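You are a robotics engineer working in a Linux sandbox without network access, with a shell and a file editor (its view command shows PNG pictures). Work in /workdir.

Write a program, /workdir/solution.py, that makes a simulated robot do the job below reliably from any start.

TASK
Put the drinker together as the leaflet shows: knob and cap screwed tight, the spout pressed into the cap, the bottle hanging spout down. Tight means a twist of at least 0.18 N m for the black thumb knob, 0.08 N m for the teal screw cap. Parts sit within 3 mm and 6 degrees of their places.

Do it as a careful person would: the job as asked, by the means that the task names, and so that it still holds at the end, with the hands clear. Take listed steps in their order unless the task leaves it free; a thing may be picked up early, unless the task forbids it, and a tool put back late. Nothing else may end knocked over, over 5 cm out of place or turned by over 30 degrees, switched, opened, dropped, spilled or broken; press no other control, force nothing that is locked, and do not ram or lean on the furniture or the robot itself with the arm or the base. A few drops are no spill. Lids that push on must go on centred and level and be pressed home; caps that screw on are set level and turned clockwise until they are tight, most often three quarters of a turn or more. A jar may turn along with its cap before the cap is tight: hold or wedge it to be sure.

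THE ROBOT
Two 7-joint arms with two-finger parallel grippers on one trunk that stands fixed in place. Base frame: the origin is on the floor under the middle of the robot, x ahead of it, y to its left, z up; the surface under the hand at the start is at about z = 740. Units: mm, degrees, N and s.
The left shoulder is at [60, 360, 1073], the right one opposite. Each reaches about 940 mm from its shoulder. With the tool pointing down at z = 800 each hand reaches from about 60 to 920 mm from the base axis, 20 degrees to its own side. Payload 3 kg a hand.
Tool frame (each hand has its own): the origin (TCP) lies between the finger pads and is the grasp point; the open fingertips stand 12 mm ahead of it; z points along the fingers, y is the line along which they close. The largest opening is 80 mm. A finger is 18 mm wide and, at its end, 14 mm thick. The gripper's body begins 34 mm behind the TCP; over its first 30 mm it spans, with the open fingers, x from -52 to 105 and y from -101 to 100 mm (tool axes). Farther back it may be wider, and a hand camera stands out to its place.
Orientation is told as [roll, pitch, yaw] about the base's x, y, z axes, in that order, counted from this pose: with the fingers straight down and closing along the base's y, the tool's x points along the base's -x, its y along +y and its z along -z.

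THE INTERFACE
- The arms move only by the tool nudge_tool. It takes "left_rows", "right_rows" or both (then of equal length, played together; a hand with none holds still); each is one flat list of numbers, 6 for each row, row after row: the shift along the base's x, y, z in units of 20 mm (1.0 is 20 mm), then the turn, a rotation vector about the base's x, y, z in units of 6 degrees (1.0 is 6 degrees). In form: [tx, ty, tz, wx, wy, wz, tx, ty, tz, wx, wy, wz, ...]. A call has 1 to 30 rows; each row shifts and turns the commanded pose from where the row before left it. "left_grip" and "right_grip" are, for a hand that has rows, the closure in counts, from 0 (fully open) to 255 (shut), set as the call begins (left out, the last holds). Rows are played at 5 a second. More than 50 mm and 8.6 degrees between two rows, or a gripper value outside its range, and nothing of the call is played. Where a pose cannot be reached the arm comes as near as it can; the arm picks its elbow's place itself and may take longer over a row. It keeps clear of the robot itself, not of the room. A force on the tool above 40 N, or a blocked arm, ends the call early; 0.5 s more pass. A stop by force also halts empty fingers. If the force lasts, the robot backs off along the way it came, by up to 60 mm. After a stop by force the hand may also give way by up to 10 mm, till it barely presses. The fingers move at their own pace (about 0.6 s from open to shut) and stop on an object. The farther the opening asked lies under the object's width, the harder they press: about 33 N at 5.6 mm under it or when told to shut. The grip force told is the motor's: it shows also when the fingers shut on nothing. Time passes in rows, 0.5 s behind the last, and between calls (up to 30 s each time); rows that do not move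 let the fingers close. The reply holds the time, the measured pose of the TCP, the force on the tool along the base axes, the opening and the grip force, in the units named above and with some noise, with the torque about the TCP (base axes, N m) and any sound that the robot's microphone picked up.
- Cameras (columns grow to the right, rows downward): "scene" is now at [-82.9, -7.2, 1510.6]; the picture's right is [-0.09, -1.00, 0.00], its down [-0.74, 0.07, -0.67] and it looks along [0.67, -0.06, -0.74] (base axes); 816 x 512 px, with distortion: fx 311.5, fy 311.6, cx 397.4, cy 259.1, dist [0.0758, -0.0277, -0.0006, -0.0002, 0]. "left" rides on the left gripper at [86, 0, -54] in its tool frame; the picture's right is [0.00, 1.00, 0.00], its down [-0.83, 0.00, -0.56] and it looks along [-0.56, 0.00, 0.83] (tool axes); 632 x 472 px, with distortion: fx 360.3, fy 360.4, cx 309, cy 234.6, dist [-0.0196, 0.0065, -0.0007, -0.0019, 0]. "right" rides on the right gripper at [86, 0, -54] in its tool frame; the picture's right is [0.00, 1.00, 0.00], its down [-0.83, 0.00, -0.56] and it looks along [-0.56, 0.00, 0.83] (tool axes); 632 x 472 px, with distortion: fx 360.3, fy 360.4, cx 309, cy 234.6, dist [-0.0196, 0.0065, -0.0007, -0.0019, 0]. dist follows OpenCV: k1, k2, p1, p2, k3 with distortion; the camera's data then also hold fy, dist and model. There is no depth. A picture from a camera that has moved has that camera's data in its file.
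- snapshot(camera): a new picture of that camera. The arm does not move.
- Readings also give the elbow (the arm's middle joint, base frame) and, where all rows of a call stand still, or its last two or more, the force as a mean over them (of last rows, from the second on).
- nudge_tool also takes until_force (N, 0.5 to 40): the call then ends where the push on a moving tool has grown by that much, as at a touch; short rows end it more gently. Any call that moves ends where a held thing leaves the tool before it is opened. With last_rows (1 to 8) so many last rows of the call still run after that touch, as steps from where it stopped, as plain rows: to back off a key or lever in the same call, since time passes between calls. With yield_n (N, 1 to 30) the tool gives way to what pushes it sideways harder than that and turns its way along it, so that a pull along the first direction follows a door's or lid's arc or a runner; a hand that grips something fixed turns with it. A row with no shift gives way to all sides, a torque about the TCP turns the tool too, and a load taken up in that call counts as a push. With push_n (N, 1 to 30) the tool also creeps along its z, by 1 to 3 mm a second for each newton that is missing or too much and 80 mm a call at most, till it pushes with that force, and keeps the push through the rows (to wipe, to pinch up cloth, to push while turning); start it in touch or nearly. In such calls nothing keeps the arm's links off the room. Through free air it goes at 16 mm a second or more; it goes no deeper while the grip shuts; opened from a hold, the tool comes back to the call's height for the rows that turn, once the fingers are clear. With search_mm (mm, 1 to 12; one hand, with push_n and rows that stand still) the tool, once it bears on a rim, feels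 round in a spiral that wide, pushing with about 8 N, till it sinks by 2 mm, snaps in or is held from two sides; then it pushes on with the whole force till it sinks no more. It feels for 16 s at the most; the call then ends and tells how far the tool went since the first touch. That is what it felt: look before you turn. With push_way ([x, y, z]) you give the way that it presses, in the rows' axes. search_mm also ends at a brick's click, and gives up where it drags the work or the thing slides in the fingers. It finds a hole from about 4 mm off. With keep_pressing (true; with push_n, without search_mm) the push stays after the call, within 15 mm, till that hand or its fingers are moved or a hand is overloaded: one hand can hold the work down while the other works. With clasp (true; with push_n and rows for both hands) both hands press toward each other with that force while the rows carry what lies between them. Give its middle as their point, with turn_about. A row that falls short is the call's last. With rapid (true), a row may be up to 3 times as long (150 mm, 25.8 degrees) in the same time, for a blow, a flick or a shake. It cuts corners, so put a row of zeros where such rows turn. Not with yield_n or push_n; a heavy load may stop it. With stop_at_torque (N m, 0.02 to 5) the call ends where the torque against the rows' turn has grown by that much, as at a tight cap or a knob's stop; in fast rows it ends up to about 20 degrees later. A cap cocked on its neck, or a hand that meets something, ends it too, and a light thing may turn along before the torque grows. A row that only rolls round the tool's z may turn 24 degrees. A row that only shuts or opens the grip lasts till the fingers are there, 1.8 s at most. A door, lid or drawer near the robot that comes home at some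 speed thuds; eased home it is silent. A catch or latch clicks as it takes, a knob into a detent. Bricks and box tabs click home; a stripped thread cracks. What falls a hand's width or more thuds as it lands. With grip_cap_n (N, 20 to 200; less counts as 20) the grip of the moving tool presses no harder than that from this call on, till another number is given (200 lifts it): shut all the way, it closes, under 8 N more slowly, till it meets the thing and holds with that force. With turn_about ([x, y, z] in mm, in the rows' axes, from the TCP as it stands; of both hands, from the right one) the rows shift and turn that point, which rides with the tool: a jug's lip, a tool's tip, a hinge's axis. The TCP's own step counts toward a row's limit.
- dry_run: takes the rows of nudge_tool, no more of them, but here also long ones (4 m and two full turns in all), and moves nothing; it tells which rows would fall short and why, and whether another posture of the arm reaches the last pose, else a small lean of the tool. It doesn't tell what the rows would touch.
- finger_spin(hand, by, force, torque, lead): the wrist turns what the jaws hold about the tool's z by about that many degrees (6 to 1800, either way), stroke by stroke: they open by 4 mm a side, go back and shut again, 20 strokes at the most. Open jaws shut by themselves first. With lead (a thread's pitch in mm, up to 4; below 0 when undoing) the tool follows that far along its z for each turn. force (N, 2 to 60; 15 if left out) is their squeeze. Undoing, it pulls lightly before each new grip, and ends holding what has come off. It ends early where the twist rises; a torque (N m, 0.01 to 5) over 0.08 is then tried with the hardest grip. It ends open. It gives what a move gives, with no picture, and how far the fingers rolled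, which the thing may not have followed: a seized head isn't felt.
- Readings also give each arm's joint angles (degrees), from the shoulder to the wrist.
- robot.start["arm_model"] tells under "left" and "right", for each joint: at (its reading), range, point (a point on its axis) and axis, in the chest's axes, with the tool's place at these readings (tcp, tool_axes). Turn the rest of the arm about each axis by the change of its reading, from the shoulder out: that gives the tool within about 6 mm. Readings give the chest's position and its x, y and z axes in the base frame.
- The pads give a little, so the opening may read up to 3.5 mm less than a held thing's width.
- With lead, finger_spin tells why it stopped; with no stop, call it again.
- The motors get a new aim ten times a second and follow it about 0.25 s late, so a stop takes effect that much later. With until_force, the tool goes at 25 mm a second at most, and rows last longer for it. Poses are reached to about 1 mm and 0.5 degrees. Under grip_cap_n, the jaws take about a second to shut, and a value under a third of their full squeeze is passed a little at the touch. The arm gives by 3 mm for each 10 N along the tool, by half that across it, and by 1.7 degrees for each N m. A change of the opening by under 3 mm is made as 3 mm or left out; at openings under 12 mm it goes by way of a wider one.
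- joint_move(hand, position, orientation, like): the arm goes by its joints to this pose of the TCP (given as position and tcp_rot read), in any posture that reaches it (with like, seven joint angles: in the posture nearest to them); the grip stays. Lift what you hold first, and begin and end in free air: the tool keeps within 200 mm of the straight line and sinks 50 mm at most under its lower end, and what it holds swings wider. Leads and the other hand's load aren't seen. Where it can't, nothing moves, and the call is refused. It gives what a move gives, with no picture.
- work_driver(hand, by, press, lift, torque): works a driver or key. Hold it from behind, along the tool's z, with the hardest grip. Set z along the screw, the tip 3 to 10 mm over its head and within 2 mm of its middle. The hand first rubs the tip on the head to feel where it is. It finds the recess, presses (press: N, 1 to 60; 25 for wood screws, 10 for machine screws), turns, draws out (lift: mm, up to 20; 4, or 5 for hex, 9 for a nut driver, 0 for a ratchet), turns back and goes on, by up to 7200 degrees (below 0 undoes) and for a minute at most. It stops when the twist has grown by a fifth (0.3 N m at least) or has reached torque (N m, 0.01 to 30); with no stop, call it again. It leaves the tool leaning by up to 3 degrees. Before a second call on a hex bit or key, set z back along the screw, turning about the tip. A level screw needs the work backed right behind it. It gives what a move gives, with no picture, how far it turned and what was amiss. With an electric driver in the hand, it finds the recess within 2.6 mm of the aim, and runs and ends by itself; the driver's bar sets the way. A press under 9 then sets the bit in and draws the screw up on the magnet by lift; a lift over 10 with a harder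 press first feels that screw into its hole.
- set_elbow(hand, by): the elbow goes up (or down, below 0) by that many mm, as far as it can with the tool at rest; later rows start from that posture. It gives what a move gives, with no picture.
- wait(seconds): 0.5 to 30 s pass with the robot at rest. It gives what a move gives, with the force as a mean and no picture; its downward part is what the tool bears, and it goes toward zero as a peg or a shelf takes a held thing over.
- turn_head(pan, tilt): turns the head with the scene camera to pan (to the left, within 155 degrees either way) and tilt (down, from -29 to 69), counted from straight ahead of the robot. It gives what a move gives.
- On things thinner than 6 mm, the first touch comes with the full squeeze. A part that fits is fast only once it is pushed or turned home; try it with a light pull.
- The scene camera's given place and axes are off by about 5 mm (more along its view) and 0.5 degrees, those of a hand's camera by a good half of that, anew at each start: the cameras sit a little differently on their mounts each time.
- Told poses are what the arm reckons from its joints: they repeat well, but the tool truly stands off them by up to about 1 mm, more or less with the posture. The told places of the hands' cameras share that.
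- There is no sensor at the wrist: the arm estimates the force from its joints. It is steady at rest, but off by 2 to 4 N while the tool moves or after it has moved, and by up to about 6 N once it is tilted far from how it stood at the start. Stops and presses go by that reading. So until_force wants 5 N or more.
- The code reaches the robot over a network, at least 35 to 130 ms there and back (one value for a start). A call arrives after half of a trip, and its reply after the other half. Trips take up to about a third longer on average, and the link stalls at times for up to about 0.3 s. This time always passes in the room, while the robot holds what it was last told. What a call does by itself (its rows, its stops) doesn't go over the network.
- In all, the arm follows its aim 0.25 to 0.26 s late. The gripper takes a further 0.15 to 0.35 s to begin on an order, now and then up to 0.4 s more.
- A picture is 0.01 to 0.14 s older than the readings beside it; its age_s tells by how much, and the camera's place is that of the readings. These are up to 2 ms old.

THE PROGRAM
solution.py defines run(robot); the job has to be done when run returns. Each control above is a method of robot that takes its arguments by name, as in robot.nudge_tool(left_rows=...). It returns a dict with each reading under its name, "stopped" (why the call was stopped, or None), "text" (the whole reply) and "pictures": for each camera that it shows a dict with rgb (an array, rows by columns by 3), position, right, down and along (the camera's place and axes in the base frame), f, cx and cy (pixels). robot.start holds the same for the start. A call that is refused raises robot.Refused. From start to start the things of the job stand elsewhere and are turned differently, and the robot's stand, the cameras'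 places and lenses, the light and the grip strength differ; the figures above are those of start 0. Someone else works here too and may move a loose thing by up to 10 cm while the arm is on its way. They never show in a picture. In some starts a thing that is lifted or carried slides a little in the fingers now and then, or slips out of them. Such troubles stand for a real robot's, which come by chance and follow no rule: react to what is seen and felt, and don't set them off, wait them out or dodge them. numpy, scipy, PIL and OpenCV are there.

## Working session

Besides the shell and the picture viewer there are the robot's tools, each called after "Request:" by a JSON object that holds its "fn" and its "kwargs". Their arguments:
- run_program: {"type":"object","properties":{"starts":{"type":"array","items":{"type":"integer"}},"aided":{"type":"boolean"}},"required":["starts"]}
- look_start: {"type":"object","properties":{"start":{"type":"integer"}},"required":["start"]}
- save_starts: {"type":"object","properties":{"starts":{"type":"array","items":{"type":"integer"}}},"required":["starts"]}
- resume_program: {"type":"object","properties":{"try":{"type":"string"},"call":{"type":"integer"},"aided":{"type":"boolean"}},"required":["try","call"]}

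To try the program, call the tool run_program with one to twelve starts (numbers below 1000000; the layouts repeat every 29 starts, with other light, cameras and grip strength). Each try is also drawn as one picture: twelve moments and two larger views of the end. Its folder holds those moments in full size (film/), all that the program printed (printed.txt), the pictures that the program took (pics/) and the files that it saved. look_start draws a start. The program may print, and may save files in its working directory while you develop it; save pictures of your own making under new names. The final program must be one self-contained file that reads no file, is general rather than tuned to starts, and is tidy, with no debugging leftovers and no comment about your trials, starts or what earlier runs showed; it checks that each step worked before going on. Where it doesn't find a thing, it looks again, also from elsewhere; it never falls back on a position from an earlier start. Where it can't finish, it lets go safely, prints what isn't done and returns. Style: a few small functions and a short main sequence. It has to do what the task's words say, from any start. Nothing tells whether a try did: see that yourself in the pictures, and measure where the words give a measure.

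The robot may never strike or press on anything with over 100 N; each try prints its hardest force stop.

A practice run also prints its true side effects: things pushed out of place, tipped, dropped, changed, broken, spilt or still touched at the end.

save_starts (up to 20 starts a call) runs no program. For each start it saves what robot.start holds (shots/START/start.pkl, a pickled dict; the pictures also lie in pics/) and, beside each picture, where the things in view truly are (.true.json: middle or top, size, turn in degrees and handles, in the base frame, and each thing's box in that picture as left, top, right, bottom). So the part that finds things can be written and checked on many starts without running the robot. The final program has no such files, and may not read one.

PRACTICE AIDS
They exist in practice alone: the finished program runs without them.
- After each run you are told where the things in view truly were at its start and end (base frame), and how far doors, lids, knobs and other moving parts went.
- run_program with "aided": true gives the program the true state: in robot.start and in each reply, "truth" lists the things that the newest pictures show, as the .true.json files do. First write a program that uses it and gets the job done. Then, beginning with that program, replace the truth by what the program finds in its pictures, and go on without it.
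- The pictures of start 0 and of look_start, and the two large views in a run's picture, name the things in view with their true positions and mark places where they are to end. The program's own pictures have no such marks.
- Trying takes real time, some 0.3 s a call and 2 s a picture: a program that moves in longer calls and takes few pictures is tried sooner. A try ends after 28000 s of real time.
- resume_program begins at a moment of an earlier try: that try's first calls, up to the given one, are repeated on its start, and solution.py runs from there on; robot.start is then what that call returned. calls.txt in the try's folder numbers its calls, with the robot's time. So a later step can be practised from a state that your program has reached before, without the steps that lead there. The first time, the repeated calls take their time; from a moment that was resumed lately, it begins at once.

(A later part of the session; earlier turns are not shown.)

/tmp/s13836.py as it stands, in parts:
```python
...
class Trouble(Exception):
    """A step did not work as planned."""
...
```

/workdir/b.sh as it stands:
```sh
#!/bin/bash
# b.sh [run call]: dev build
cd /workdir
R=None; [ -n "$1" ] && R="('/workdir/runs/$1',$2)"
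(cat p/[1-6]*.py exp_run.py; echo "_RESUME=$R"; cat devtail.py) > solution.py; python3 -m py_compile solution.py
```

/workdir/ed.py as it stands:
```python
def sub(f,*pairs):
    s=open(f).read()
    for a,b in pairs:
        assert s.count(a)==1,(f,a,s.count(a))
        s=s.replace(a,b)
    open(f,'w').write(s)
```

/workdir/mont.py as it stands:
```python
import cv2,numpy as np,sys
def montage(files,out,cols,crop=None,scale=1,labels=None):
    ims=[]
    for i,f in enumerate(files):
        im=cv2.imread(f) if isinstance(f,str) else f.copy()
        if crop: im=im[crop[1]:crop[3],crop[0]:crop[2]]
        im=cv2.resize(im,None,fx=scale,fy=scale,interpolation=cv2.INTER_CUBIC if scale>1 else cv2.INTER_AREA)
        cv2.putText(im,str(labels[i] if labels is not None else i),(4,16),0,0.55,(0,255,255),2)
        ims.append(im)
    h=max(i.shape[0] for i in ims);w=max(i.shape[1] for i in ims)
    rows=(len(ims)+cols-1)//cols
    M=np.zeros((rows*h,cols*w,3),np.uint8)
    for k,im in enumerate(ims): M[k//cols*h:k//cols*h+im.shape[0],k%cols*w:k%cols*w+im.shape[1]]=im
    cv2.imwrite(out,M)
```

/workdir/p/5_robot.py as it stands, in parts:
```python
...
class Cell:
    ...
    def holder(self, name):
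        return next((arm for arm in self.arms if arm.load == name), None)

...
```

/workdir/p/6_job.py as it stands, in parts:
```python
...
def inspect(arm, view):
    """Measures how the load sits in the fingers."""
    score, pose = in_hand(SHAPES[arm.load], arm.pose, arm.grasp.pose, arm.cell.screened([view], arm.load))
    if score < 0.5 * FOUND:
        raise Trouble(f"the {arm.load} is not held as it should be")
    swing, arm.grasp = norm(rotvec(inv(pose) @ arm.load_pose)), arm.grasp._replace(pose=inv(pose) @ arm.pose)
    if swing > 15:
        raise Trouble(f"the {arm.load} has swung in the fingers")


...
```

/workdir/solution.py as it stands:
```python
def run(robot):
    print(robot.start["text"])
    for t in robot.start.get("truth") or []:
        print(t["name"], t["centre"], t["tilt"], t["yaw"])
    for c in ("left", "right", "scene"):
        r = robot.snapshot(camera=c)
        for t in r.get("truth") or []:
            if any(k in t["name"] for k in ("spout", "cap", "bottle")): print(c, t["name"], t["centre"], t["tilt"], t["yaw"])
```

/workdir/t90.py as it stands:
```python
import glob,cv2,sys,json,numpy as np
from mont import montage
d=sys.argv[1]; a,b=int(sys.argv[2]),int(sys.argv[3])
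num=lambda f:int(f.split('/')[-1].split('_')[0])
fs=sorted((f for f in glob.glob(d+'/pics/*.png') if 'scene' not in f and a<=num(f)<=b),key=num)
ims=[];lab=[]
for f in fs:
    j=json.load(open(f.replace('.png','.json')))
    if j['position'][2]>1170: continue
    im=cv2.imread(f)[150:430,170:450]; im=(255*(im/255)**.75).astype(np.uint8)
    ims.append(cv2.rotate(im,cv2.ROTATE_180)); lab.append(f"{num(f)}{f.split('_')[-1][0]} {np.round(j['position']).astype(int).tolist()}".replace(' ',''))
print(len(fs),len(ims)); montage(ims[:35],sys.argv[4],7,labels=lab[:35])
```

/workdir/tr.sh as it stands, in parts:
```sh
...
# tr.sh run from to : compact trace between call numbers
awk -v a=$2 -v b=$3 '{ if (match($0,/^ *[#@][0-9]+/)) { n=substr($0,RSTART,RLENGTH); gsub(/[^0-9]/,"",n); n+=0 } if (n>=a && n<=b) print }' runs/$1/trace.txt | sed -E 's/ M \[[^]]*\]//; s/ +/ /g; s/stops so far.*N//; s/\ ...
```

Request:
{"fn": "resume_program", "kwargs": {"try": "runs/052_start888", "call": 470, "aided": true}}

```text
start 888: the program ran to its end; ended at 1016 s after 3 calls; force stops 1, the hardest at 40 N; side effects: drinker bottle is still touched; drinker spout is still touched; picture: runs/053_start888/film.png
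truly, at the start (base frame, mm): steel drip dish middle [571.0, 176.0, 764.0], turned -108.0 degrees; square wooden sleeve middle [434.0, -29.0, 785.0], turned -95.0 degrees; ring bracket middle [658.0, 353.0, 766.0], turned -97.0 degrees; drinker bottle middle [577.0, -128.0, 807.0], turned -86.0 degrees; black thumb knob middle [577.0, 349.0, 765.0], turned 2.0 degrees; teal screw cap middle [705.0, -125.0, 769.0], turned 90.0 degrees; steel spout middle [704.0, 81.0, 765.0], turned 11.0 degrees; drinker stand middle [573.0, 60.0, 814.0], turned -90.0 degrees; drinker kit board middle [573.0, 60.0, 759.0], turned -90.0 degrees; drinker leaflet middle [871.0, 100.0, 873.0], turned -98.0 degrees
truly, at the end (base frame, mm): steel drip dish middle [557.0, 61.0, 778.0], turned 131.0 degrees; square wooden sleeve middle [611.0, 60.0, 799.0], turned -91.0 degrees; ring bracket middle [578.0, 61.0, 843.0], turned -91.0 degrees; drinker bottle middle [545.0, -135.0, 1021.0], turned 1.0 degrees; black thumb knob middle [611.0, 60.0, 867.0], turned -68.0 degrees; teal screw cap middle [545.0, -86.0, 1022.0], turned -179.0 degrees; steel spout middle [544.0, -56.0, 1023.0], turned -177.0 degrees; drinker stand middle [573.0, 60.0, 814.0], turned -91.0 degrees; drinker kit board middle [573.0, 60.0, 759.0], turned -90.0 degrees; drinker leaflet middle [871.0, 100.0, 873.0], turned -98.0 degrees
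time_s: 1015.2
left_position: [538.1, -48.6, 1028.7]
left_tcp_rot: [-45.2, -0.5, 90.8]
left_ft_force: [-2.2, -0.2, 0.6]
left_moment: [0.11, -0.06, 0.21]
left_opening: 5.8
left_gripper_force: 39.0
left_joint angles: [32.6, 8.2, 11.6, 122.8, -69.7, 34.0, -170.4]
left_elbow: [155.9, 279.0, 1373.9]
right_position: [544.4, -156.6, 1020.5]
right_tcp_rot: [90.7, -74.9, -0.6]
right_ft_force: [-1.5, -0.7, 0.9]
right_moment: [0.15, -0.12, -0.26]
right_opening: 41.0
right_gripper_force: 38.1
right_joint angles: [-1.8, 12.8, 1.4, 132.9, 89.5, 90.2, -130.6]
right_elbow: [210.1, -362.9, 1363.0]
left joints allow a turn about the tool's z of: [30.0, -290.0]
chest position: [0.0, -0.2, 1072.9]
chest axes: [[1.0, 0.0, -0.0001], [0.0, 1.0, 0.0], [0.0001, 0.0, 1.0]]
head pan, tilt: [8.2, 48.2]
stops so far: 1, the hardest at 40 N
steel drip dish [557.0, 61.0, 778.0] 0 131.0
square wooden sleeve [611.0, 60.0, 799.0] 0 -91.0
ring bracket [578.0, 61.0, 843.0] 0 -91.0
drinker bottle [545.0, -135.0, 1021.0] 90 1.0
black thumb knob [611.0, 60.0, 867.0] 0 -68.0
teal screw cap [545.0, -86.0, 1022.0] 90 -179.0
steel spout [544.0, -56.0, 1023.0] 88 -177.0
drinker stand [573.0, 60.0, 814.0] 0 -91.0
drinker kit board [573.0, 60.0, 759.0] 0 -90.0
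drinker leaflet [871.0, 100.0, 873.0] 0 -98.0
left drinker bottle [545.0, -135.0, 1021.0] 90 1.0
left teal screw cap [545.0, -86.0, 1022.0] 90 -179.0
left steel spout [544.0, -56.0, 1023.0] 88 -177.0
right drinker bottle [545.0, -135.0, 1021.0] 90 1.0
right teal screw cap [545.0, -86.0, 1022.0] 90 -179.0
right steel spout [544.0, -56.0, 1023.0] 88 -177.0
scene drinker bottle [545.0, -135.0, 1021.0] 90 1.0
scene teal screw cap [545.0, -86.0, 1022.0] 90 -179.0
scene steel spout [544.0, -56.0, 1023.0] 88 -177.0
```

```bash
cd /workdir && : > exp_run.py && ./b.sh
```

```text
(no output)
```

Request:
{"fn": "run_program", "kwargs": {"starts": [888,871,853,819], "aided": true}}

```text
start 888: the program ran to its end; ended at 1136 s after 545 calls; force stops 0; side effects: none; picture: runs/054_start888/film.png
truly, at the start (base frame, mm): steel drip dish middle [571.0, 176.0, 764.0], turned -108.0 degrees; square wooden sleeve middle [434.0, -29.0, 785.0], turned -95.0 degrees; ring bracket middle [658.0, 353.0, 766.0], turned -97.0 degrees; drinker bottle middle [577.0, -128.0, 807.0], turned -86.0 degrees; black thumb knob middle [577.0, 349.0, 765.0], turned 2.0 degrees; teal screw cap middle [705.0, -125.0, 769.0], turned 90.0 degrees; steel spout middle [704.0, 81.0, 765.0], turned 11.0 degrees; drinker stand middle [573.0, 60.0, 814.0], turned -90.0 degrees; drinker kit board middle [573.0, 60.0, 759.0], turned -90.0 degrees; drinker leaflet middle [871.0, 100.0, 873.0], turned -98.0 degrees
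truly, at the end (base frame, mm): steel drip dish middle [557.0, 61.0, 778.0], turned 131.0 degrees; square wooden sleeve middle [611.0, 59.0, 799.0], turned -91.0 degrees; ring bracket middle [578.0, 60.0, 843.0], turned -91.0 degrees; drinker bottle middle [558.0, 61.0, 889.0], turned -125.0 degrees; black thumb knob middle [611.0, 60.0, 867.0], turned 5.0 degrees; teal screw cap middle [558.0, 61.0, 840.0], turned 61.0 degrees; steel spout middle [558.0, 61.0, 815.0], turned 120.0 degrees
Trouble: the knob slipped out of the fingers
Trouble: the spout does not snap in
Trouble: the spout is no longer where it was
The drinker is put together.
real 1181s cpu 95s

start 871: the program ran to its end; ended at 912 s after 404 calls; force stops 0; side effects: none; picture: runs/054_start871/film.png
truly, at the start (base frame, mm): steel drip dish middle [434.0, 132.0, 764.0], turned 58.0 degrees; square wooden sleeve middle [404.0, -116.0, 785.0], turned -90.0 degrees; ring bracket middle [592.0, 301.0, 766.0], turned -96.0 degrees; drinker bottle middle [461.0, -187.0, 807.0], turned -41.0 degrees; black thumb knob middle [619.0, -47.0, 765.0], turned -31.0 degrees; teal screw cap middle [388.0, 47.0, 769.0], turned 22.0 degrees; steel spout middle [658.0, -209.0, 765.0], turned 23.0 degrees; drinker stand middle [523.0, -40.0, 814.0], turned -90.0 degrees; drinker kit board middle [523.0, -40.0, 759.0], turned -90.0 degrees; drinker leaflet middle [832.0, -20.0, 873.0], turned -96.0 degrees
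truly, at the end (base frame, mm): steel drip dish middle [508.0, -40.0, 778.0], turned -61.0 degrees; ring bracket middle [529.0, -40.0, 843.0], turned -91.0 degrees; drinker bottle middle [508.0, -40.0, 889.0], turned -26.0 degrees; black thumb knob middle [561.0, -40.0, 867.0], turned -63.0 degrees; steel spout middle [508.0, -40.0, 815.0], turned 100.0 degrees
The drinker is put together.
real 879s cpu 85s

start 853: the program ran to its end; ended at 818 s after 370 calls; force stops 0; side effects: none; picture: runs/054_start853/film.png
truly, at the start (base frame, mm): steel drip dish middle [549.0, 194.0, 764.0], turned 139.0 degrees; square wooden sleeve middle [530.0, 32.0, 785.0], turned 9.0 degrees; ring bracket middle [592.0, 318.0, 766.0], turned -104.0 degrees; drinker bottle middle [593.0, 119.0, 807.0], turned 105.0 degrees; black thumb knob middle [744.0, 278.0, 765.0], turned 126.0 degrees; teal screw cap middle [675.0, -255.0, 769.0], turned 58.0 degrees; steel spout middle [760.0, -105.0, 765.0], turned -18.0 degrees; drinker stand middle [623.0, 10.0, 814.0], turned -90.0 degrees; drinker kit board middle [623.0, 10.0, 759.0], turned -90.0 degrees; drinker leaflet middle [917.0, 108.0, 873.0], turned -87.0 degrees
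truly, at the end (base frame, mm): steel drip dish middle [608.0, 11.0, 778.0], turned -71.0 degrees; square wooden sleeve middle [661.0, 9.0, 799.0], turned -1.0 degrees; ring bracket middle [628.0, 10.0, 843.0], turned -91.0 degrees; drinker bottle middle [608.0, 10.0, 889.0], turned -132.0 degrees; black thumb knob middle [661.0, 9.0, 867.0], turned 84.0 degrees; steel spout middle [608.0, 10.0, 815.0], turned 173.0 degrees
The drinker is put together.
real 811s cpu 68s

start 819: the program ran to its end; ended at 1047 s after 504 calls; force stops 0; side effects: none; picture: runs/054_start819/film.png
truly, at the start (base frame, mm): steel drip dish middle [583.0, 239.0, 764.0], turned 153.0 degrees; square wooden sleeve middle [523.0, -150.0, 785.0], turned -149.0 degrees; ring bracket middle [424.0, 246.0, 766.0], turned -112.0 degrees; drinker bottle middle [378.0, 33.0, 807.0], turned -113.0 degrees; black thumb knob middle [516.0, 311.0, 765.0], turned -142.0 degrees; teal screw cap middle [521.0, 94.0, 769.0], turned -70.0 degrees; steel spout middle [589.0, -287.0, 765.0], turned 10.0 degrees; drinker stand middle [523.0, 10.0, 814.0], turned -90.0 degrees; drinker kit board middle [523.0, 10.0, 759.0], turned -90.0 degrees; drinker leaflet middle [813.0, -2.0, 873.0], turned -89.0 degrees
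truly, at the end (base frame, mm): steel drip dish middle [508.0, 11.0, 778.0], turned 31.0 degrees; ring bracket middle [529.0, 10.0, 843.0], turned -90.0 degrees; drinker bottle middle [507.0, 10.0, 889.0], turned 71.0 degrees; black thumb knob middle [561.0, 10.0, 867.0], turned 152.0 degrees; steel spout middle [507.0, 10.0, 815.0], turned 163.0 degrees
Trouble: the bracket slipped out of the fingers
Trouble: the bottle slipped out of the fingers
The drinker is put together.
real 1047s cpu 115s
```

```bash
cd /workdir && cp final_v6.py solution.py; for s in 888 871 853 819; do echo == $s; grep -n -E "'until_force': 22" -B9 -A4 runs/054_start$s/trace.txt | sed -E 's/ +/ /g; s/\[ /[/g' | cut -c1-260; done
```

```text
== 888
382- @436 judge spout n0 v1 score 0.24 err [1. -0.8 -0.9] tilt 93/82 at [548. -34. 1017.] 0.6s
383- in hand spout: origin [29.1 0. 11.8] change [0.7 0. 6. ] turn [0. 4.1 0. ]
384- @436 judge shut bottle n1 v1 score 0.11 err [-0.1 0.7 -1.8] tilt 90/89 at [544. -128. 1023.] 0.0s
385- #437 947s joint l [533.5 -32.7 1031. ] [-45.1 -2.9 93.3] F [-0.9 2.3 -1.6] M [-0.13, 0.02, -0.05] op 5.8 
386- @439 judge spout n0 v1 score 0.23 err [0.6 -1.2 -0.9] tilt 90/80 at [543. -39. 1022.] 0.6s
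387- in hand spout: origin [29.2 -0. 11.8] change [0. -0. 0.] turn [0. -0.1 0. ]
388- @439 judge shut bottle n1 v1 score 0.10 err [-0.5 0.4 -0.8] tilt 90/89 at [544. -128. 1023.] 0.0s
389- #440 950s joint l [533.7 -32.6 1032. ] [-45.1 -2.9 93.3] F [-1.6 1.8 -2.1] M [-0.03, -0.18, 0.02] op 5.8 
390- #441 952s nudge l [534.1 -44.8 1031.2] [-45.1 -2.9 93.3] F [-2.4 1.6 -1.9] M [-0.04, -0.2, 0.09] op 5.8 {'until_force': 6} stopped in row 7 (left hand): touch
391: #442 955s nudge l [535.4 -61.5 1031.6] [-45.2 -3.2 93.4] F [-2.4 2.9 0.2] M [0.0, -0.17, 0.08] op 5.8 {'until_force': 22} stopped in row 15 (left hand): touch
392- #443 957s nudge l [532.3 -47.3 1032. ] [-44.8 -2.6 92.9] F [-1.2 0.7 0.5] M [-0.03, -0.02, 0.05] op 5.8 
393- #444 960s nudge l [532.1 -27.3 1031.1] [-44.8 -2.6 92.9] F [-2. -0.5 0.3] M [0.05, -0.03, 0.25] op 5.8 {'until_force': 5} 
394-!! TROUBLE the spout does not snap in
395- #445 962s nudge l [532. 41.7 1031.4] [-44.8 -2.6 92.9] F [-1.6 -0.8 -0.1] M [0.05, -0.03, 0.34] op 5.8 
--
447- #506 1060s joint l [537.5 22.5 1033.1] [-45. -2.4 90.9] F [-1.4 0.9 -0.1] M [0.06, -0.05, 0.06] op 5.8 
448- #507 1061s joint l [538.4 -27.5 1030.4] [-45. -2.5 90.4] F [-1.6 1.8 -1.1] M [-0.08, -0.14, -0.02] op 5.8 
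449- @509 judge spout n0 v1 score 0.32 err [-0.5 -1.2 0.2] tilt 89/88 at [544. -35. 1025.] 0.4s
450- in hand spout: origin [29.8 -0. 6.6] change [1.2 -0. 0.4] turn [-0. 1.3 -0. ]
451- @509 judge shut bottle n1 v1 score 0.18 err [0.7 0.8 -2. ] tilt 87/88 at [544. -128. 1024.] 0.0s
452- #510 1064s joint l [538. -32.3 1031.9] [-45.2 -4. 92.2] F [-1.1 0.3 -0.9] M [0.01, -0.09, 0.14] op 5.8 
453- #511 1066s nudge l [538.1 -41.7 1031.5] [-45.2 -4. 92.1] F [-4.2 1.6 -1.8] M [-0.03, -0.35, -0.04] op 5.8 {'until_force': 6} stopped in row 7 (left hand): touch
454- #512 1084s nudge l [535.1 -51.4 1032.2] [-45.1 -4.3 92.9] F [2.1 9.5 0. ] M [0.06, -0.21, 0.15] op 5.8 {'push_n': 10, 'push_way': [0.007629384899412264, -0.9991181422288711, -0.04128838038947881], 'search_mm': 4} the left tool went since the first touch: 
455- #513 1085s nudge l [534.6 -49.4 1032.8] [-44.7 -4.4 93. ] F [4.2 5. -1.8] M [0.15, -0.02, 0.3] op 5.8 {'until_force': 6} 
456: #514 1088s nudge l [537.1 -63.4 1030.2] [-44.9 -4.4 93.3] F [-2. 2.5 -1.6] M [-0.19, -0.16, -0.16] op 5.8 {'until_force': 22} heard: snap | stopped in row 14 (left hand): touch
457- #515 1090s nudge l [535. -53.8 1032.2] [-44.8 -3.9 92. ] F [-1.9 -14.5 -5.1] M [-0.21, -0.49, 0.0] op 5.8 
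458- #516 1092s nudge l [535. -56.9 1031.5] [-44.8 -3.6 92. ] F [-2.2 1.6 -0.4] M [-0.06, -0.06, 0.02] op 25.9 {'left_grip': 172} 
459- #517 1093s nudge l [537.8 -46. 1141.4] [-44.6 -4.1 92. ] F [-2.6 2.1 -2.3] M [-0.01, -0.21, -0.11] op 25.9 
460- #518 1098s joint l [520.5 430.4 1106.2] [-0.1 -0.1 -0.1] F [-1.9 0.1 -0.6] M [-0.02, -0.19, -0.04] op 25.9 
== 871
323- @366 judge shut bottle n0 v1 score 0.47 err [-0.7 0.8 -1.2] tilt 88/88 at [494. 149. 1025.] 0.6s
324- in hand shut bottle: origin [-0.1 -0.1 -30.1] change [-0.9 -0.1 -2.7] turn [-0.2 2. 0. ]
325- #367 854s joint r [488.1 -0.5 1033.4] [44.8 -2. -90.7] F [-0.4 -0.8 -1.3] M [0.05, -0.21, 0.04] op 6.3 
326- #368 856s joint r [489. 49.8 1031.7] [45.1 -2.2 -90.3] F [-2.7 -1.1 -1.1] M [0.22, -0.49, 0.08] op 6.3 
327- @370 judge spout n0 v1 score 0.32 err [-0.4 0.2 -0.1] tilt 88/88 at [494. 57. 1027.] 0.4s
328- in hand spout: origin [28.3 -0. 6.4] change [0.2 0. 0.1] turn [-0. 0. -0.]
329- @370 judge shut bottle n1 v1 score 0.18 err [0.4 0.1 -1.2] tilt 88/88 at [494. 149. 1025.] 0.0s
330- #371 858s joint r [488.8 55.2 1032. ] [45.1 -2.2 -90.9] F [-2.7 -1.4 -1.5] M [0.11, -0.42, 0.14] op 6.3 
331- #372 860s nudge r [489.2 68.6 1031. ] [45.1 -2.3 -91.1] F [-1.8 -5.2 0. ] M [-0.02, -0.33, 0.04] op 6.3 {'until_force': 6} 
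332: #373 864s nudge r [492.4 82. 1029.9] [45.1 -2.6 -91.4] F [-1.3 -1.1 -0.4] M [-0.16, -0.1, 0.17] op 6.3 {'until_force': 22} heard: snap | stopped in row 13 (right hand): touch
333- #374 865s nudge r [487.9 73.8 1031.4] [45.1 -2.4 -91.2] F [2.4 13.4 -1.4] M [0.1, -0.12, -0.1] op 6.6 
334- #375 868s nudge r [489.3 77.4 1030.9] [45.1 -2.3 -91.2] F [-2. -0.7 -0.6] M [0.07, -0.24, 0.07] op 26.2 {'right_grip': 172} 
335- #376 869s nudge r [488.9 69.2 1141.7] [45. -2.3 -91.2] F [-1.1 -0.5 -0.1] M [0.05, -0.17, -0.07] op 26.2 
336- #377 874s joint r [520. -420.1 1106.8] [-0.1 0. -0.2] F [-0.6 0.4 0.4] M [-0.05, 0.01, -0.08] op 26.2 
== 853
292- @334 judge spout n0 v1 score 0.38 err [-0.1 0.8 0.9] tilt 83/83 at [579. -191. 1019.] 0.6s
293- in hand spout: origin [29.3 -0.1 12.6] change [1.1 -0.1 6.7] turn [0.2 -7.9 -0.1]
294- @334 judge shut bottle n1 v1 score 0.16 err [-0.8 0.4 2.6] tilt 92/91 at [581. -98. 1024.] 0.0s
295- #335 767s joint r [582.8 -194.5 1032.6] [-14.9 8.8 -91.2] F [-2. -1.5 -1.6] M [0.03, -0.19, -0.09] op 6.0 
296- @337 judge spout n0 v1 score 0.41 err [0.6 0.9 1.4] tilt 91/91 at [580. -185. 1023.] 0.6s
297- in hand spout: origin [29.3 -0.1 12.6] change [-0. -0. -0.] turn [0. -0.1 -0. ]
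298- @337 judge shut bottle n1 v1 score 0.18 err [-0.5 0.2 2.5] tilt 92/91 at [581. -98. 1024.] 0.0s
299- #338 770s joint r [583. -195.2 1032.2] [-15. 9.3 -91.8] F [-0.8 -1. -1.2] M [-0.05, -0.01, -0.11] op 6.0 
300- #339 772s nudge r [583.2 -180.5 1031.6] [-14.9 9.1 -91.9] F [1.4 -5.7 -1.9] M [-0.03, -0.04, -0.24] op 6.0 {'until_force': 6} 
301: #340 775s nudge r [585.8 -168.2 1031.4] [-14.9 8.6 -92.1] F [0.2 1.8 1.5] M [-0.22, 0.04, -0.08] op 6.0 {'until_force': 22} heard: snap | stopped in row 13 (right hand): touch
302- #341 776s nudge r [582.3 -175.6 1032.2] [-14.7 9.1 -92.1] F [1.5 16. 0.4] M [-0.24, 0.07, -0.17] op 6.0 
303- #342 779s nudge r [583.2 -170.8 1032.3] [-14.4 8.9 -92.4] F [-1.6 -0.2 0. ] M [-0.08, -0.16, -0.09] op 26.0 {'right_grip': 172} 
304- #343 780s nudge r [583.3 -182.4 1142.6] [-14.9 9. -92.1] F [-1.6 -0.3 -0.2] M [-0.08, -0.14, -0.18] op 26.0 
305- #344 784s joint r [519.5 -394.9 1108.1] [-0.2 0. 0. ] F [-1.3 1.5 0.2] M [-0.28, -0.15, -0.17] op 26.0 
== 819
416- @466 judge shut bottle n0 v1 score 0.55 err [0.2 -1.1 -0.6] tilt 89/89 at [493. -101. 1023.] 0.5s
417- in hand shut bottle: origin [-0.6 0.1 -27.2] change [-0.7 0.1 0.1] turn [0. 1.2 -0. ]
418- #467 994s joint r [495.5 -252.5 1031.3] [-15.2 -1. -89.4] F [-1.4 -0.7 -2. ] M [0.02, 0.0, -0.04] op 5.9 
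419- #468 995s joint r [494.9 -201.6 1030.9] [-15.1 -1.5 -89.9] F [-1.1 -0.3 0.7] M [0.01, -0.08, -0.01] op 5.9 
420- @470 judge spout n0 v1 score 0.32 err [0.2 0.5 0.4] tilt 89/91 at [493. -195. 1024.] 0.4s
421- in hand spout: origin [28.4 0. 6.3] change [0.1 -0. 0. ] turn [0. 0.1 0. ]
422- @470 judge shut bottle n1 v1 score 0.33 err [0.1 -1.6 -1.3] tilt 88/89 at [493. -101. 1023.] 0.0s
423- #471 998s joint r [495.1 -196.7 1030.9] [-15.1 -2. -89.9] F [-1.5 0.3 0.7] M [-0.16, -0.37, -0.1] op 5.9 
424- #472 1000s nudge r [495.2 -181.7 1031. ] [-15. -2. -90.] F [-1.3 -3.3 1.1] M [-0.15, -0.24, -0.02] op 5.9 {'until_force': 6} 
425: #473 1003s nudge r [495.7 -169.9 1030.5] [-15.1 -2.4 -90.4] F [0.4 1.5 0.3] M [-0.49, -0.25, -0.05] op 5.9 {'until_force': 22} heard: snap | stopped in row 13 (right hand): touch
426- #474 1004s nudge r [493.5 -177.2 1030.4] [-15.1 -1.5 -89.7] F [1.4 15. 0.9] M [-0.24, 0.0, -0.21] op 5.9 
427- #475 1007s nudge r [494.1 -172.6 1030.5] [-15. -1.8 -90.3] F [-2.2 0.6 -0.4] M [-0.25, -0.13, -0.04] op 25.7 {'right_grip': 172} 
428- #476 1008s nudge r [493.9 -183.7 1139.6] [-15. -1.3 -89.3] F [-1.2 -0.9 -1.1] M [-0.04, -0.07, -0.11] op 25.7 
429- #477 1012s joint r [519.5 -394.7 1107.3] [0.1 0.2 0.1] F [-1.6 -0.6 0.3] M [-0.02, -0.14, 0.03] op 25.7 
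```

```bash
cd /workdir && cat runs/0[3-5]*/printed.txt | grep Trouble | sort | uniq -c | sort -rn; for n in "shut bottle n1" "stand n1 v1" "bracket n1 v1" "bottle n1 v1" "spout n0" "spout n1 v1" "knob n0" "dish n0" "cap n0" "sleeve n0" "whole bottle n0" "shut bottle n0" "capped bottle n0" "capped bottle n1 v1"; do echo -n "$n: "; cat runs/0[3-5]*/trace.txt | grep "judge $n" | sed -E 's/.*score ([0-9.]+).*/\1/' | sort -n | awk '{a[NR]=$1} END{printf "n=%d low:",NR; for(i=1;i<=10&&i<=NR;i++) printf " %s",a[i]; print "  median",a[int(NR/2)+1]}'; done
```

```text
     23 Trouble: the other hand cannot take the spout
     20 Trouble: the spout slipped out of the fingers
     14 Trouble: there is no way to take the sleeve
     10 Trouble: the board was not found
      9 Trouble: the knob was not found
      9 Trouble: the dish is no longer where it was
      8 Trouble: the spout is no longer where it was
      7 Trouble: the other hand cannot take the sleeve
      7 Trouble: the dish slipped out of the fingers
      7 Trouble: the bracket slipped out of the fingers
      6 Trouble: the sleeve slipped out of the fingers
      6 Trouble: the knob is no longer where it was
      4 Trouble: the spout does not snap in
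      4 Trouble: the spout cannot be taken the right way
      4 Trouble: the knob slipped out of the fingers
      4 Trouble: the cap is no longer where it was
      3 Trouble: the spout does not go into its place
      3 Trouble: the knob does not come tight
      3 Trouble: the fingers met something on their way to the dish
      3 Trouble: test: stood
      2 Trouble: the knob does not sit well
      2 Trouble: the bracket is no longer where it was
      1 Trouble: there is no way to take the spout
      1 Trouble: the stand is no longer where it was
      1 Trouble: the sleeve is no longer where it was
      1 Trouble: the sleeve has swung in the fingers
      1 Trouble: the right arm cannot follow its way
      1 Trouble: the knob is not in its place
      1 Trouble: the dish does not sit well
      1 Trouble: the bottle slipped out of the fingers
shut bottle n1: n=39 low: 0.10 0.11 0.12 0.14 0.16 0.16 0.17 0.18 0.18 0.18  median 0.26
stand n1 v1: n=96 low: 0.26 0.29 0.29 0.31 0.31 0.32 0.32 0.32 0.32 0.33  median 0.45
bracket n1 v1: n=100 low: 0.30 0.31 0.31 0.31 0.31 0.31 0.31 0.31 0.31 0.32  median 0.35
bottle n1 v1: n=98 low: 0.08 0.09 0.10 0.12 0.13 0.13 0.13 0.14 0.15 0.17  median 0.51
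spout n0: n=84 low: 0.11 0.18 0.18 0.19 0.22 0.22 0.22 0.23 0.23 0.23  median 0.32
spout n1 v1: n=45 low: 0.00 0.00 0.00 0.15 0.28 0.33 0.35 0.36 0.36 0.39  median 0.46
knob n0: n=90 low: 0.00 0.21 0.22 0.23 0.23 0.24 0.24 0.24 0.24 0.25  median 0.39
dish n0: n=46 low: 0.16 0.18 0.19 0.19 0.20 0.20 0.20 0.20 0.20 0.20  median 0.24
cap n0: n=79 low: 0.18 0.24 0.24 0.24 0.25 0.25 0.26 0.26 0.27 0.27  median 0.34
sleeve n0: n=62 low: 0.00 0.00 0.00 0.00 0.00 0.00 0.00 0.00 0.27 0.32  median 0.51
whole bottle n0: n=73 low: 0.33 0.33 0.34 0.36 0.36 0.36 0.36 0.38 0.38 0.39  median 0.45
shut bottle n0: n=26 low: 0.37 0.37 0.39 0.40 0.42 0.43 0.43 0.46 0.47 0.47  median 0.51
capped bottle n0: n=46 low: 0.34 0.35 0.35 0.35 0.36 0.37 0.37 0.37 0.38 0.38  median 0.47
capped bottle n1 v1: n=23 low: 0.39 0.41 0.42 0.45 0.48 0.48 0.50 0.50 0.50 0.51  median 0.51
```

```bash
cd /workdir && grep -l "cannot take the sleeve" runs/*/printed.txt; for r in 028_start126 031_start242 035_start416; do echo $r; cat runs/$r/printed.txt; grep "plan sleeve" runs/$r/trace.txt 2>/dev/null; done; ls runs/052_start880/pics | grep png | sed -n 17,36p | tr '\n' ' '; python3 t90.py runs/052_start880 100 175 v/a.png
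```

```text
runs/025_start97/printed.txt
runs/027_start127/printed.txt
runs/027_start89/printed.txt
runs/028_start126/printed.txt
runs/031_start242/printed.txt
runs/035_start416/printed.txt
runs/050_start813/printed.txt
runs/052_start851/printed.txt
runs/052_start880/printed.txt
runs/052_start909/printed.txt
runs/052_start938/printed.txt
028_start126
Trouble: the other hand cannot take the sleeve
The drinker is put together.
real 1198s cpu 60s
 plan sleeve None 0.8s
 plan sleeve None 0.9s
 plan sleeve left cost 11.3 w24 at [ 3.  0. 47.] dir [-1.  0. -0.] 0.5s
 plan sleeve right cost 15.1 w24 at [-4.2  0.  51.2] dir [ 0.7  0.  -0.7] 1.0s
031_start242
Trouble: the other hand cannot take the sleeve
Trouble: the cap is no longer where it was
The drinker is put together.
035_start416
Trouble: the other hand cannot take the sleeve
The drinker is put together.
real 1169s cpu 141s
 plan sleeve None 4.0s
 plan sleeve None 4.7s
 plan sleeve left cost 11.3 w24 at [ 3.  0. 47.] dir [-1.  0. -0.] 1.9s
 plan sleeve left cost 25.1 w24 at [-4.2  0.  51.2] dir [ 0.7  0.  -0.7] 6.8s
060_left.png 064_left.png 071_left.png 078_left.png 084_left.png 093_left.png 097_left.png 100_left.png 104_right.png 108_left.png 112_left.png 118_left.png 125_left.png 130_left.png 142_left.png 145_right.png 150_left.png 153_left.png 159_left.png 165_left.png 14 10
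```

View /workdir/v/a.png

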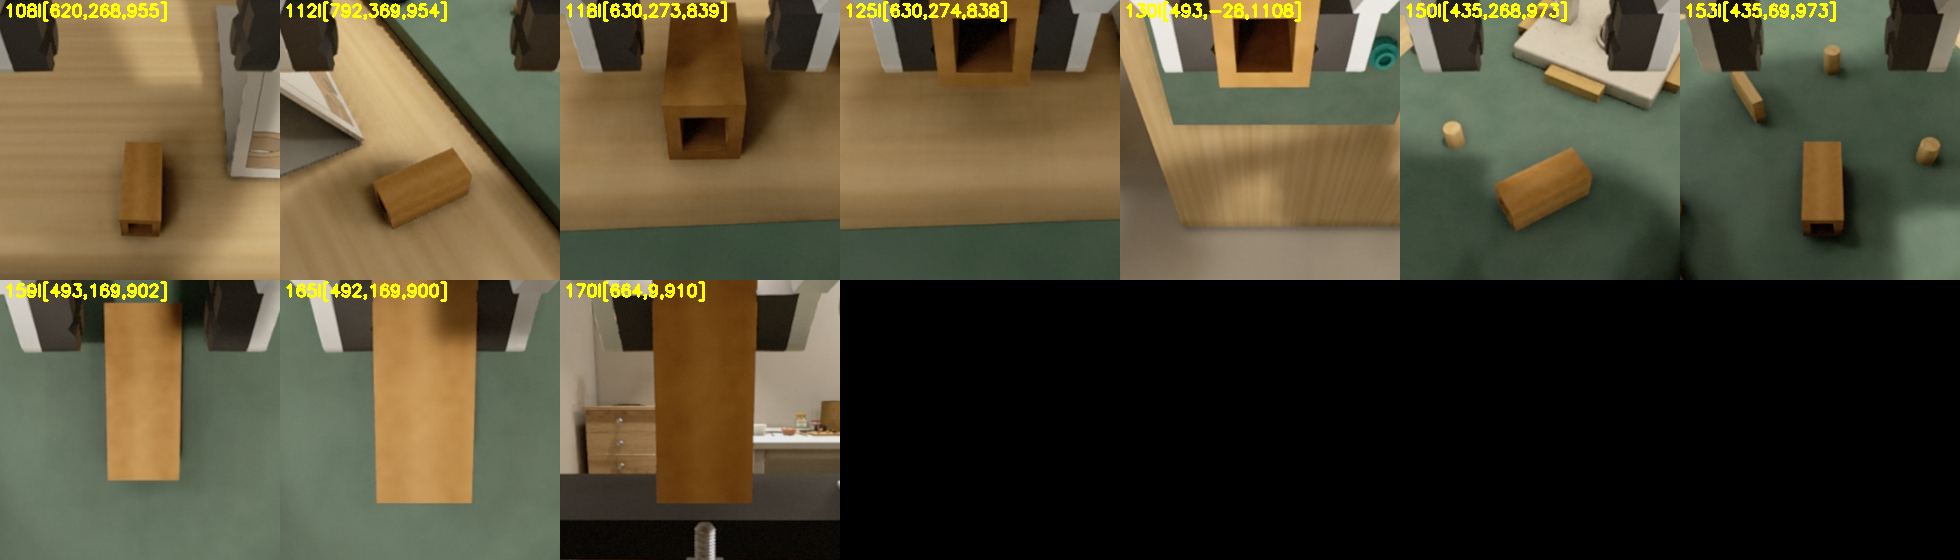

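```bash
cd /workdir && python3 - <<'EOF'
from ed import sub
sub('p/6_job.py',("""        if score < 0.5 * FOUND:
            raise Trouble(f"the {base} is no longer where it was")""","""        if score < (0.2 if arm.cell.holder(base) else 0.5) * FOUND:
            raise Trouble(f"the {base} is no longer where it was")"""))
EOF
./b.sh
```

```text
(no output)
```

Request:
{"fn": "resume_program", "kwargs": {"try": "runs/051_start851", "call": 114, "aided": true}}

```text
start 851: the program ran to its end; ended at 2465 s after 1270 calls; force stops 0; side effects: none; picture: runs/055_start851/film.png
truly, at the start (base frame, mm): steel drip dish middle [497.0, 190.0, 764.0], turned 45.0 degrees; square wooden sleeve middle [735.0, 271.0, 752.0], turned 88.0 degrees; ring bracket middle [383.0, 187.0, 766.0], turned 176.0 degrees; drinker bottle middle [540.0, -165.0, 807.0], turned -61.0 degrees; black thumb knob middle [656.0, 87.0, 765.0], turned -88.0 degrees; teal screw cap middle [623.0, -264.0, 769.0], turned -27.0 degrees; steel spout middle [662.0, 35.0, 765.0], turned 170.0 degrees; drinker stand middle [523.0, 10.0, 814.0], turned -90.0 degrees; drinker kit board middle [523.0, 10.0, 759.0], turned -90.0 degrees; drinker leaflet middle [834.0, -4.0, 873.0], turned -93.0 degrees
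truly, at the end (base frame, mm): steel drip dish middle [507.0, 10.0, 778.0], turned -76.0 degrees; square wooden sleeve middle [810.0, 244.0, 752.0], turned 93.0 degrees; ring bracket middle [383.0, 187.0, 766.0], turned 176.0 degrees; drinker bottle middle [540.0, -165.0, 807.0], turned -61.0 degrees; black thumb knob middle [656.0, 87.0, 765.0], turned -88.0 degrees; teal screw cap middle [623.0, -264.0, 769.0], turned -27.0 degrees; steel spout middle [662.0, 37.0, 765.0], turned 80.0 degrees
Trouble: the dish was not found
Trouble: the dish was not found
Trouble: the dish was not found
Trouble: the dish was not found
Trouble: the dish was not found
Trouble: the dish was not found
Trouble: the dish was not found
Trouble: the dish was not found
Trouble: the dish was not found
Trouble: the dish was not found
Trouble: the dish was not found
Trouble: the dish was not found
Trouble: the dish was not found
Trouble: the dish was not found
Trouble: the dish was not found
Not done: set the dish into its ring, slide the sleeve over the post, set the bracket on the post, screw the knob tight, screw the cap tight, press the spout into the cap, hang the bottle
real 2367s cpu 212s
```

```bash
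cd /workdir && cp final_v6.py solution.py; for f in runs/*/trace.txt; do grep -B1 -H "TROUBLE the .* slipped" $f | grep -v "^--" | sed -E 's/ +/ /g; s/\[ /[/g; s/ M \[[^]]*\]//; s/ F \[[^]]*\]//; s/\/trace.txt//; s/runs\///' | paste - - | sed -E 's/\t[^ ]*:!! TROUBLE/ =>/' | cut -c1-330; done | tail -50
```

```text
013_start0- #43 78s joint l [647.8 87.5 950.6] [0.1 14.7 -94.8] op 0.0 heard: thud | stopped (left hand): the held thing left the tool; the commanded pose is now the measured one => the dish slipped out of the fingers
024_start0- #147 272s joint l [530.9 151.8 917. ] [-0.1 0.1 -45.9] op 0.0 heard: thud | stopped (left hand): the held thing left the tool; the commanded pose is now the measured one => the bracket slipped out of the fingers
024_start0- #175 321s nudge l [545.4 145.4 932.7] [-0.2 32.7 -38. ] op 0.0 stopped in row 4 (left hand): the held thing left the tool; the commanded pose is now the measured one => the bracket slipped out of the fingers
024_start36- #438 1009s joint r [497.2 -255.6 1027.4] [0.4 1.4 -85.1] op 0.0 heard: thud | stopped (right hand): the held thing left the tool; the commanded pose is now the measured one => the spout slipped out of the fingers
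024_start41- #162 326s nudge l [617.9 312.8 911.5] [0. -17.6 -14.2] op 0.0 stopped in row 4 (left hand): the held thing left the tool; the commanded pose is now the measured one => the bracket slipped out of the fingers
025_start92- #392 918s joint r [597. -269.5 1018.5] [-12.7 0. -77.7] op 0.0 heard: thud | stopped (right hand): the held thing left the tool; the commanded pose is now the measured one => the spout slipped out of the fingers
025_start92- #422 960s joint r [636.3 -345.7 928.4] [0.5 -0.5 43.7] op 0.0 heard: thud | stopped (right hand): the held thing left the tool; the commanded pose is now the measured one => the spout slipped out of the fingers
025_start92- #501 1090s joint r [588. -181.4 907.9] [1.2 -1.1 151.6] op 0.0 heard: thud | stopped (right hand): the held thing left the tool; the commanded pose is now the measured one => the spout slipped out of the fingers
025_start97- #299 508s nudge l [613.4 161.6 877.8] [-0.1 0.3 -30. ] op 0.0 stopped in row 4 (left hand): the held thing left the tool; the commanded pose is now the measured one => the knob slipped out of the fingers
026_start106- #348 820s joint r [550.1 -325.7 983.6] [7.6 -0.3 68.3] op 0.0 heard: thud | stopped (right hand): the held thing left the tool; the commanded pose is now the measured one => the spout slipped out of the fingers
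026_start107- #160 286s nudge l [679.2 404.6 897.3] [-17.7 -3.5 22.6] op 0.0 stopped in row 4 (left hand): the held thing left the tool; the commanded pose is now the measured one => the bracket slipped out of the fingers
026_start107- #228 400s joint l [618.3 284.4 897.9] [-0.2 0.7 -50.1] op 0.0 heard: thud | stopped (left hand): the held thing left the tool; the commanded pose is now the measured one => the knob slipped out of the fingers
026_start112- #419 918s joint r [444.4 -178.9 924.9] [28.6 -11.4 71.1] op 0.0 heard: thud | stopped (right hand): the held thing left the tool; the commanded pose is now the measured one => the spout slipped out of the fingers
026_start117- #332 536s nudge l [492.8 170.2 1022.4] [-89.8 74.9 -0.2] op 0.0 heard: thud | stopped in row 2 (left hand): the held thing left the tool; the commanded pose is now the measured one => the knob slipped out of the fingers
027_start106- #157 278s nudge r [359.4 -77.6 921.5] [0.2 40.4 179.9] op 0.0 heard: thud | stopped in row 5 (right hand): the held thing left the tool; the commanded pose is now the measured one => the bracket slipped out of the fingers
027_start89- #165 287s nudge r [621.3 -171.6 952.5] [0.4 44.8 -22.4] op 0.0 stopped in row 4 (right hand): the held thing left the tool; the commanded pose is now the measured one => the sleeve slipped out of the fingers
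028_start132- #376 835s joint r [551.3 -321.5 989. ] [10.4 0.3 93.4] op 0.0 heard: thud | stopped (right hand): the held thing left the tool; the commanded pose is now the measured one => the spout slipped out of the fingers
028_start133- #518 1129s nudge r [702.2 -171.7 801.6] [0. -1.1 -48.2] op 0.0 stopped in row 3 (right hand): the held thing left the tool; the commanded pose is now the measured one => the spout slipped out of the fingers
028_start133- #552 1183s joint r [619.9 -297.3 1005.7] [0.6 1.2 -55.9] op 0.0 heard: thud | stopped (right hand): the held thing left the tool; the commanded pose is now the measured one => the spout slipped out of the fingers
028_start136- #241 544s joint r [511.1 -49.1 952. ] [-0.5 0.5 30. ] op 1.2 heard: thud | stopped (right hand): the held thing left the tool; the commanded pose is now the measured one => the bottle slipped out of the fingers
028_start139- #144 236s joint l [574.7 198.4 910.8] [-0.1 9.3 -96.9] op 0.0 heard: thud | stopped (left hand): the held thing left the tool; the commanded pose is now the measured one => the bracket slipped out of the fingers
028_start139- #376 823s joint r [490.6 -168.4 893.6] [-0.3 13.2 11.7] op 0.0 heard: thud | stopped (right hand): the held thing left the tool; the commanded pose is now the measured one => the spout slipped out of the fingers
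029_start130- #87 149s joint l [552.3 229.6 912.1] [-0.2 14.8 7.6] op 0.0 heard: thud | stopped (left hand): the held thing left the tool; the commanded pose is now the measured one => the dish slipped out of the fingers
029_start131- #280 660s nudge l [570.3 -254.2 981.7] [0.1 0. -134.9] op 0.0 left hand out of reach, approached as far as the arm can: row 4 (row 4: the arm is stretched; short by 30.0 mm and 0.0 degrees) | heard: thud | stopped in row 4 (left hand): the held thing left the tool; the commanded pose is now the measured one => the 
029_start145- #63 109s nudge l [684.5 183.7 912.5] [0. -0.2 -15.1] op 5.4 heard: thud | stopped in row 4 (left hand): the held thing left the tool; the commanded pose is now the measured one => the dish slipped out of the fingers
029_start145- #90 149s nudge l [685. 183.2 912.3] [-0.1 -0.1 30.8] op 0.0 heard: thud | stopped in row 4 (left hand): the held thing left the tool; the commanded pose is now the measured one => the dish slipped out of the fingers
029_start145- #157 249s nudge l [542.5 262. 932.4] [-0.1 44.8 -48.7] op 0.0 heard: thud | stopped in row 4 (left hand): the held thing left the tool; the commanded pose is now the measured one => the sleeve slipped out of the fingers
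029_start145- #227 372s joint l [540. 138.6 916. ] [-0.1 9.1 -59. ] op 0.0 heard: thud | stopped (left hand): the held thing left the tool; the commanded pose is now the measured one => the bracket slipped out of the fingers
035_start421- #398 959s joint l [632.4 417.1 970.1] [-0.2 -0.1 -8. ] op 0.0 heard: thud | stopped (left hand): the held thing left the tool; the commanded pose is now the measured one => the spout slipped out of the fingers
042_start688- #64 132s nudge l [816.9 271.8 784.6] [0. 0. -15.2] op 0.0 stopped in row 3 (left hand): the held thing left the tool; the commanded pose is now the measured one => the knob slipped out of the fingers
044_start688- #103 200s nudge l [646.3 190.8 925.5] [-0.1 44.9 -19.1] op 0.0 stopped in row 4 (left hand): the held thing left the tool; the commanded pose is now the measured one => the sleeve slipped out of the fingers
044_start688- #172 325s nudge l [567.3 203.6 913. ] [0.3 9.1 -84.1] op 0.0 stopped in row 4 (left hand): the held thing left the tool; the commanded pose is now the measured one => the bracket slipped out of the fingers
046_start823- #61 115s nudge r [732.3 5.1 805. ] [0.1 -0.4 -15.1] op 29.4  => the dish slipped out of the fingers
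050_start813- #284 471s joint r [565. -40.4 950. ] [0.4 48.7 0.3] op 0.0 stopped (right hand): the held thing left the tool; the commanded pose is now the measured one => the sleeve slipped out of the fingers
050_start839- #221 381s nudge r [680.7 -0.1 805. ] [-0.1 -0.3 14.9] op 38.6  => the dish slipped out of the fingers
050_start839- #293 501s joint l [635.8 158.9 928.2] [0.7 44.4 0.1] op 0.0 heard: thud | stopped (left hand): the held thing left the tool; the commanded pose is now the measured one => the sleeve slipped out of the fingers
050_start839- #317 538s nudge l [644.3 155.5 801.9] [-0.1 45.1 -7.7] op 24.2  => the sleeve slipped out of the fingers
054_start819- #144 238s nudge l [451.3 236.2 912. ] [-0.1 12.3 -22.1] op 0.0 stopped in row 4 (left hand): the held thing left the tool; the commanded pose is now the measured one => the bracket slipped out of the fingers
054_start819- #324 700s nudge r [556. -148.1 870.9] [0.3 9.2 30.1] op 0.0 {'until_force': 6} stopped in row 13 (right hand): touch => the bottle slipped out of the fingers
054_start888- #184 313s nudge l [577.4 349.3 886.5] [-0.1 0. 15.1] op 0.0 stopped in row 3 (left hand): the held thing left the tool; the commanded pose is now the measured one => the knob slipped out of the fingers
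```

```bash
cd /workdir && ls *.py *.sh | tr '\n' ' '; grep -l "class Replay" *.py; cat $(grep -l "class Replay" *.py | head -1); ls runs/*/log.pkl | wc -l; ls runs/0[45]*/log.pkl; cat runs/05[04]*/trace.txt | grep "judge dish n2 v2" | head
```

```text
b.sh base.py cap.py data.py dev.py devlib.py devtail.py ed.py ends.py exp_common.py exp_run.py f.sh fb.py final_v1.py final_v2.py final_v3.py final_v4.py final_v5.py final_v6.py label.py lib.py lst.py mock.py mont.py moved.py moved2.py moved3.py moved4.py probe.py r26.sh replay.py show.py shw.py solution.py t1.py t10.py t11.py t12.py t13.py t14.py t15.py t16.py t17.py t18.py t19.py t2.py t20.py t21.py t22.py t23.py t24.py t25.py t26.py t27.py t28.py t29.py t3.py t30.py t31.py t32.py t4.py t40.py t41.py t42.py t43.py t44.py t45.py t46.py t47.py t48.py t5.py t50.py t51.py t52.py t53.py t54.py t55.py t56.py t57.py t58.py t59.py t6.py t60.py t61.py t62.py t63.py t7.py t70.py t71.py t72.py t73.py t74.py t75.py t76.py t77.py t78.py t79.py t8.py t80.py t81.py t82.py t83.py t9.py t90.py tb.sh tr.sh replay.py
"""replay.py RUN [solution]: runs a program on the recorded replies of a run (dev only)"""
import sys,os,pickle,cv2,numpy as np
class Done(BaseException): pass
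class Replay:
    replay=True
    class Refused(Exception): pass
    def __init__(s,run):
        s.log=pickle.load(open(run+'/log.pkl','rb')); s.i=0; s.start=s.dec(s.log[0][2])
    def dec(s,r):
        r=dict(r)
        if r.get('pictures'): r['pictures']={c:dict(p,rgb=cv2.imdecode(p['rgb'],1)) for c,p in r['pictures'].items()}
        return r
    def __getattr__(s,name):
        def call(**k):
            s.i+=1
            if s.i>=len(s.log) or s.i>getattr(Replay,'stop',1e9): raise Done
            n,k0,r=s.log[s.i]
            if n!=name: print('DIVERGED at',s.i,n,name); raise Done
            if isinstance(r,str): raise s.Refused(r)
            return s.dec(r)
        return call
class Keep(list):
    def __init__(s,first): s.first=first
    def append(s,x):
        if x[0]>=s.first: list.append(s,x)
def replay(run,sol=None,stop=1e9,first=1e9):
    run=os.path.abspath(run); g={'__name__':'sol'}; sol=os.path.abspath(sol) if sol else run+'/solution.py'
    exec(compile(open(sol).read(),sol,'exec'),g); g['_SHOW']=Keep(first); Replay.stop=stop
    cwd=os.getcwd(); os.makedirs('/tmp/rp%d'%os.getpid(),exist_ok=True); os.chdir('/tmp/rp%d'%os.getpid())
    try: g['run'](Replay(run))
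    except Done: pass
    os.chdir(cwd); return g
136
runs/042_start507/log.pkl
runs/042_start543/log.pkl
runs/042_start572/log.pkl
runs/042_start601/log.pkl
runs/042_start630/log.pkl
runs/042_start659/log.pkl
runs/042_start688/log.pkl
runs/042_start717/log.pkl
runs/042_start746/log.pkl
runs/042_start775/log.pkl
runs/043_start507/log.pkl
runs/043_start511/log.pkl
runs/043_start543/log.pkl
runs/044_start572/log.pkl
runs/044_start688/log.pkl
runs/046_start819/log.pkl
runs/046_start823/log.pkl
runs/049_start823/log.pkl
runs/050_start813/log.pkl
runs/050_start831/log.pkl
runs/050_start839/log.pkl
runs/054_start819/log.pkl
runs/054_start853/log.pkl
runs/054_start871/log.pkl
runs/054_start888/log.pkl
runs/055_start851/log.pkl
 @254 judge dish n2 v2 score 0.25 err [-0.2 -0.4  0.1] tilt 2/0 at [507. -39. 778.] 0.3s
 @214 judge dish n2 v2 score 0.30 err [0.  0.4 0.6] tilt 1/0 at [507. -40. 778.] 0.4s
 @267 judge dish n2 v2 score 0.27 err [-0.1  0.3  0.2] tilt 2/0 at [557.  60. 778.] 0.4s
 @78 judge dish n2 v2 score 0.30 err [ 0.   0.3 -0.5] tilt 1/0 at [507.  11. 778.] 0.4s
 @78 judge dish n2 v2 score 0.29 err [-0.4 -1.5  0.8] tilt 1/0 at [607.  11. 778.] 0.4s
 @78 judge dish n2 v2 score 0.24 err [ 0.1  0.9 -1. ] tilt 2/0 at [507. -40. 778.] 0.3s
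 @78 judge dish n2 v2 score 0.25 err [ 0.3 -0.6  0.3] tilt 2/0 at [557.  61. 778.] 0.5s
```

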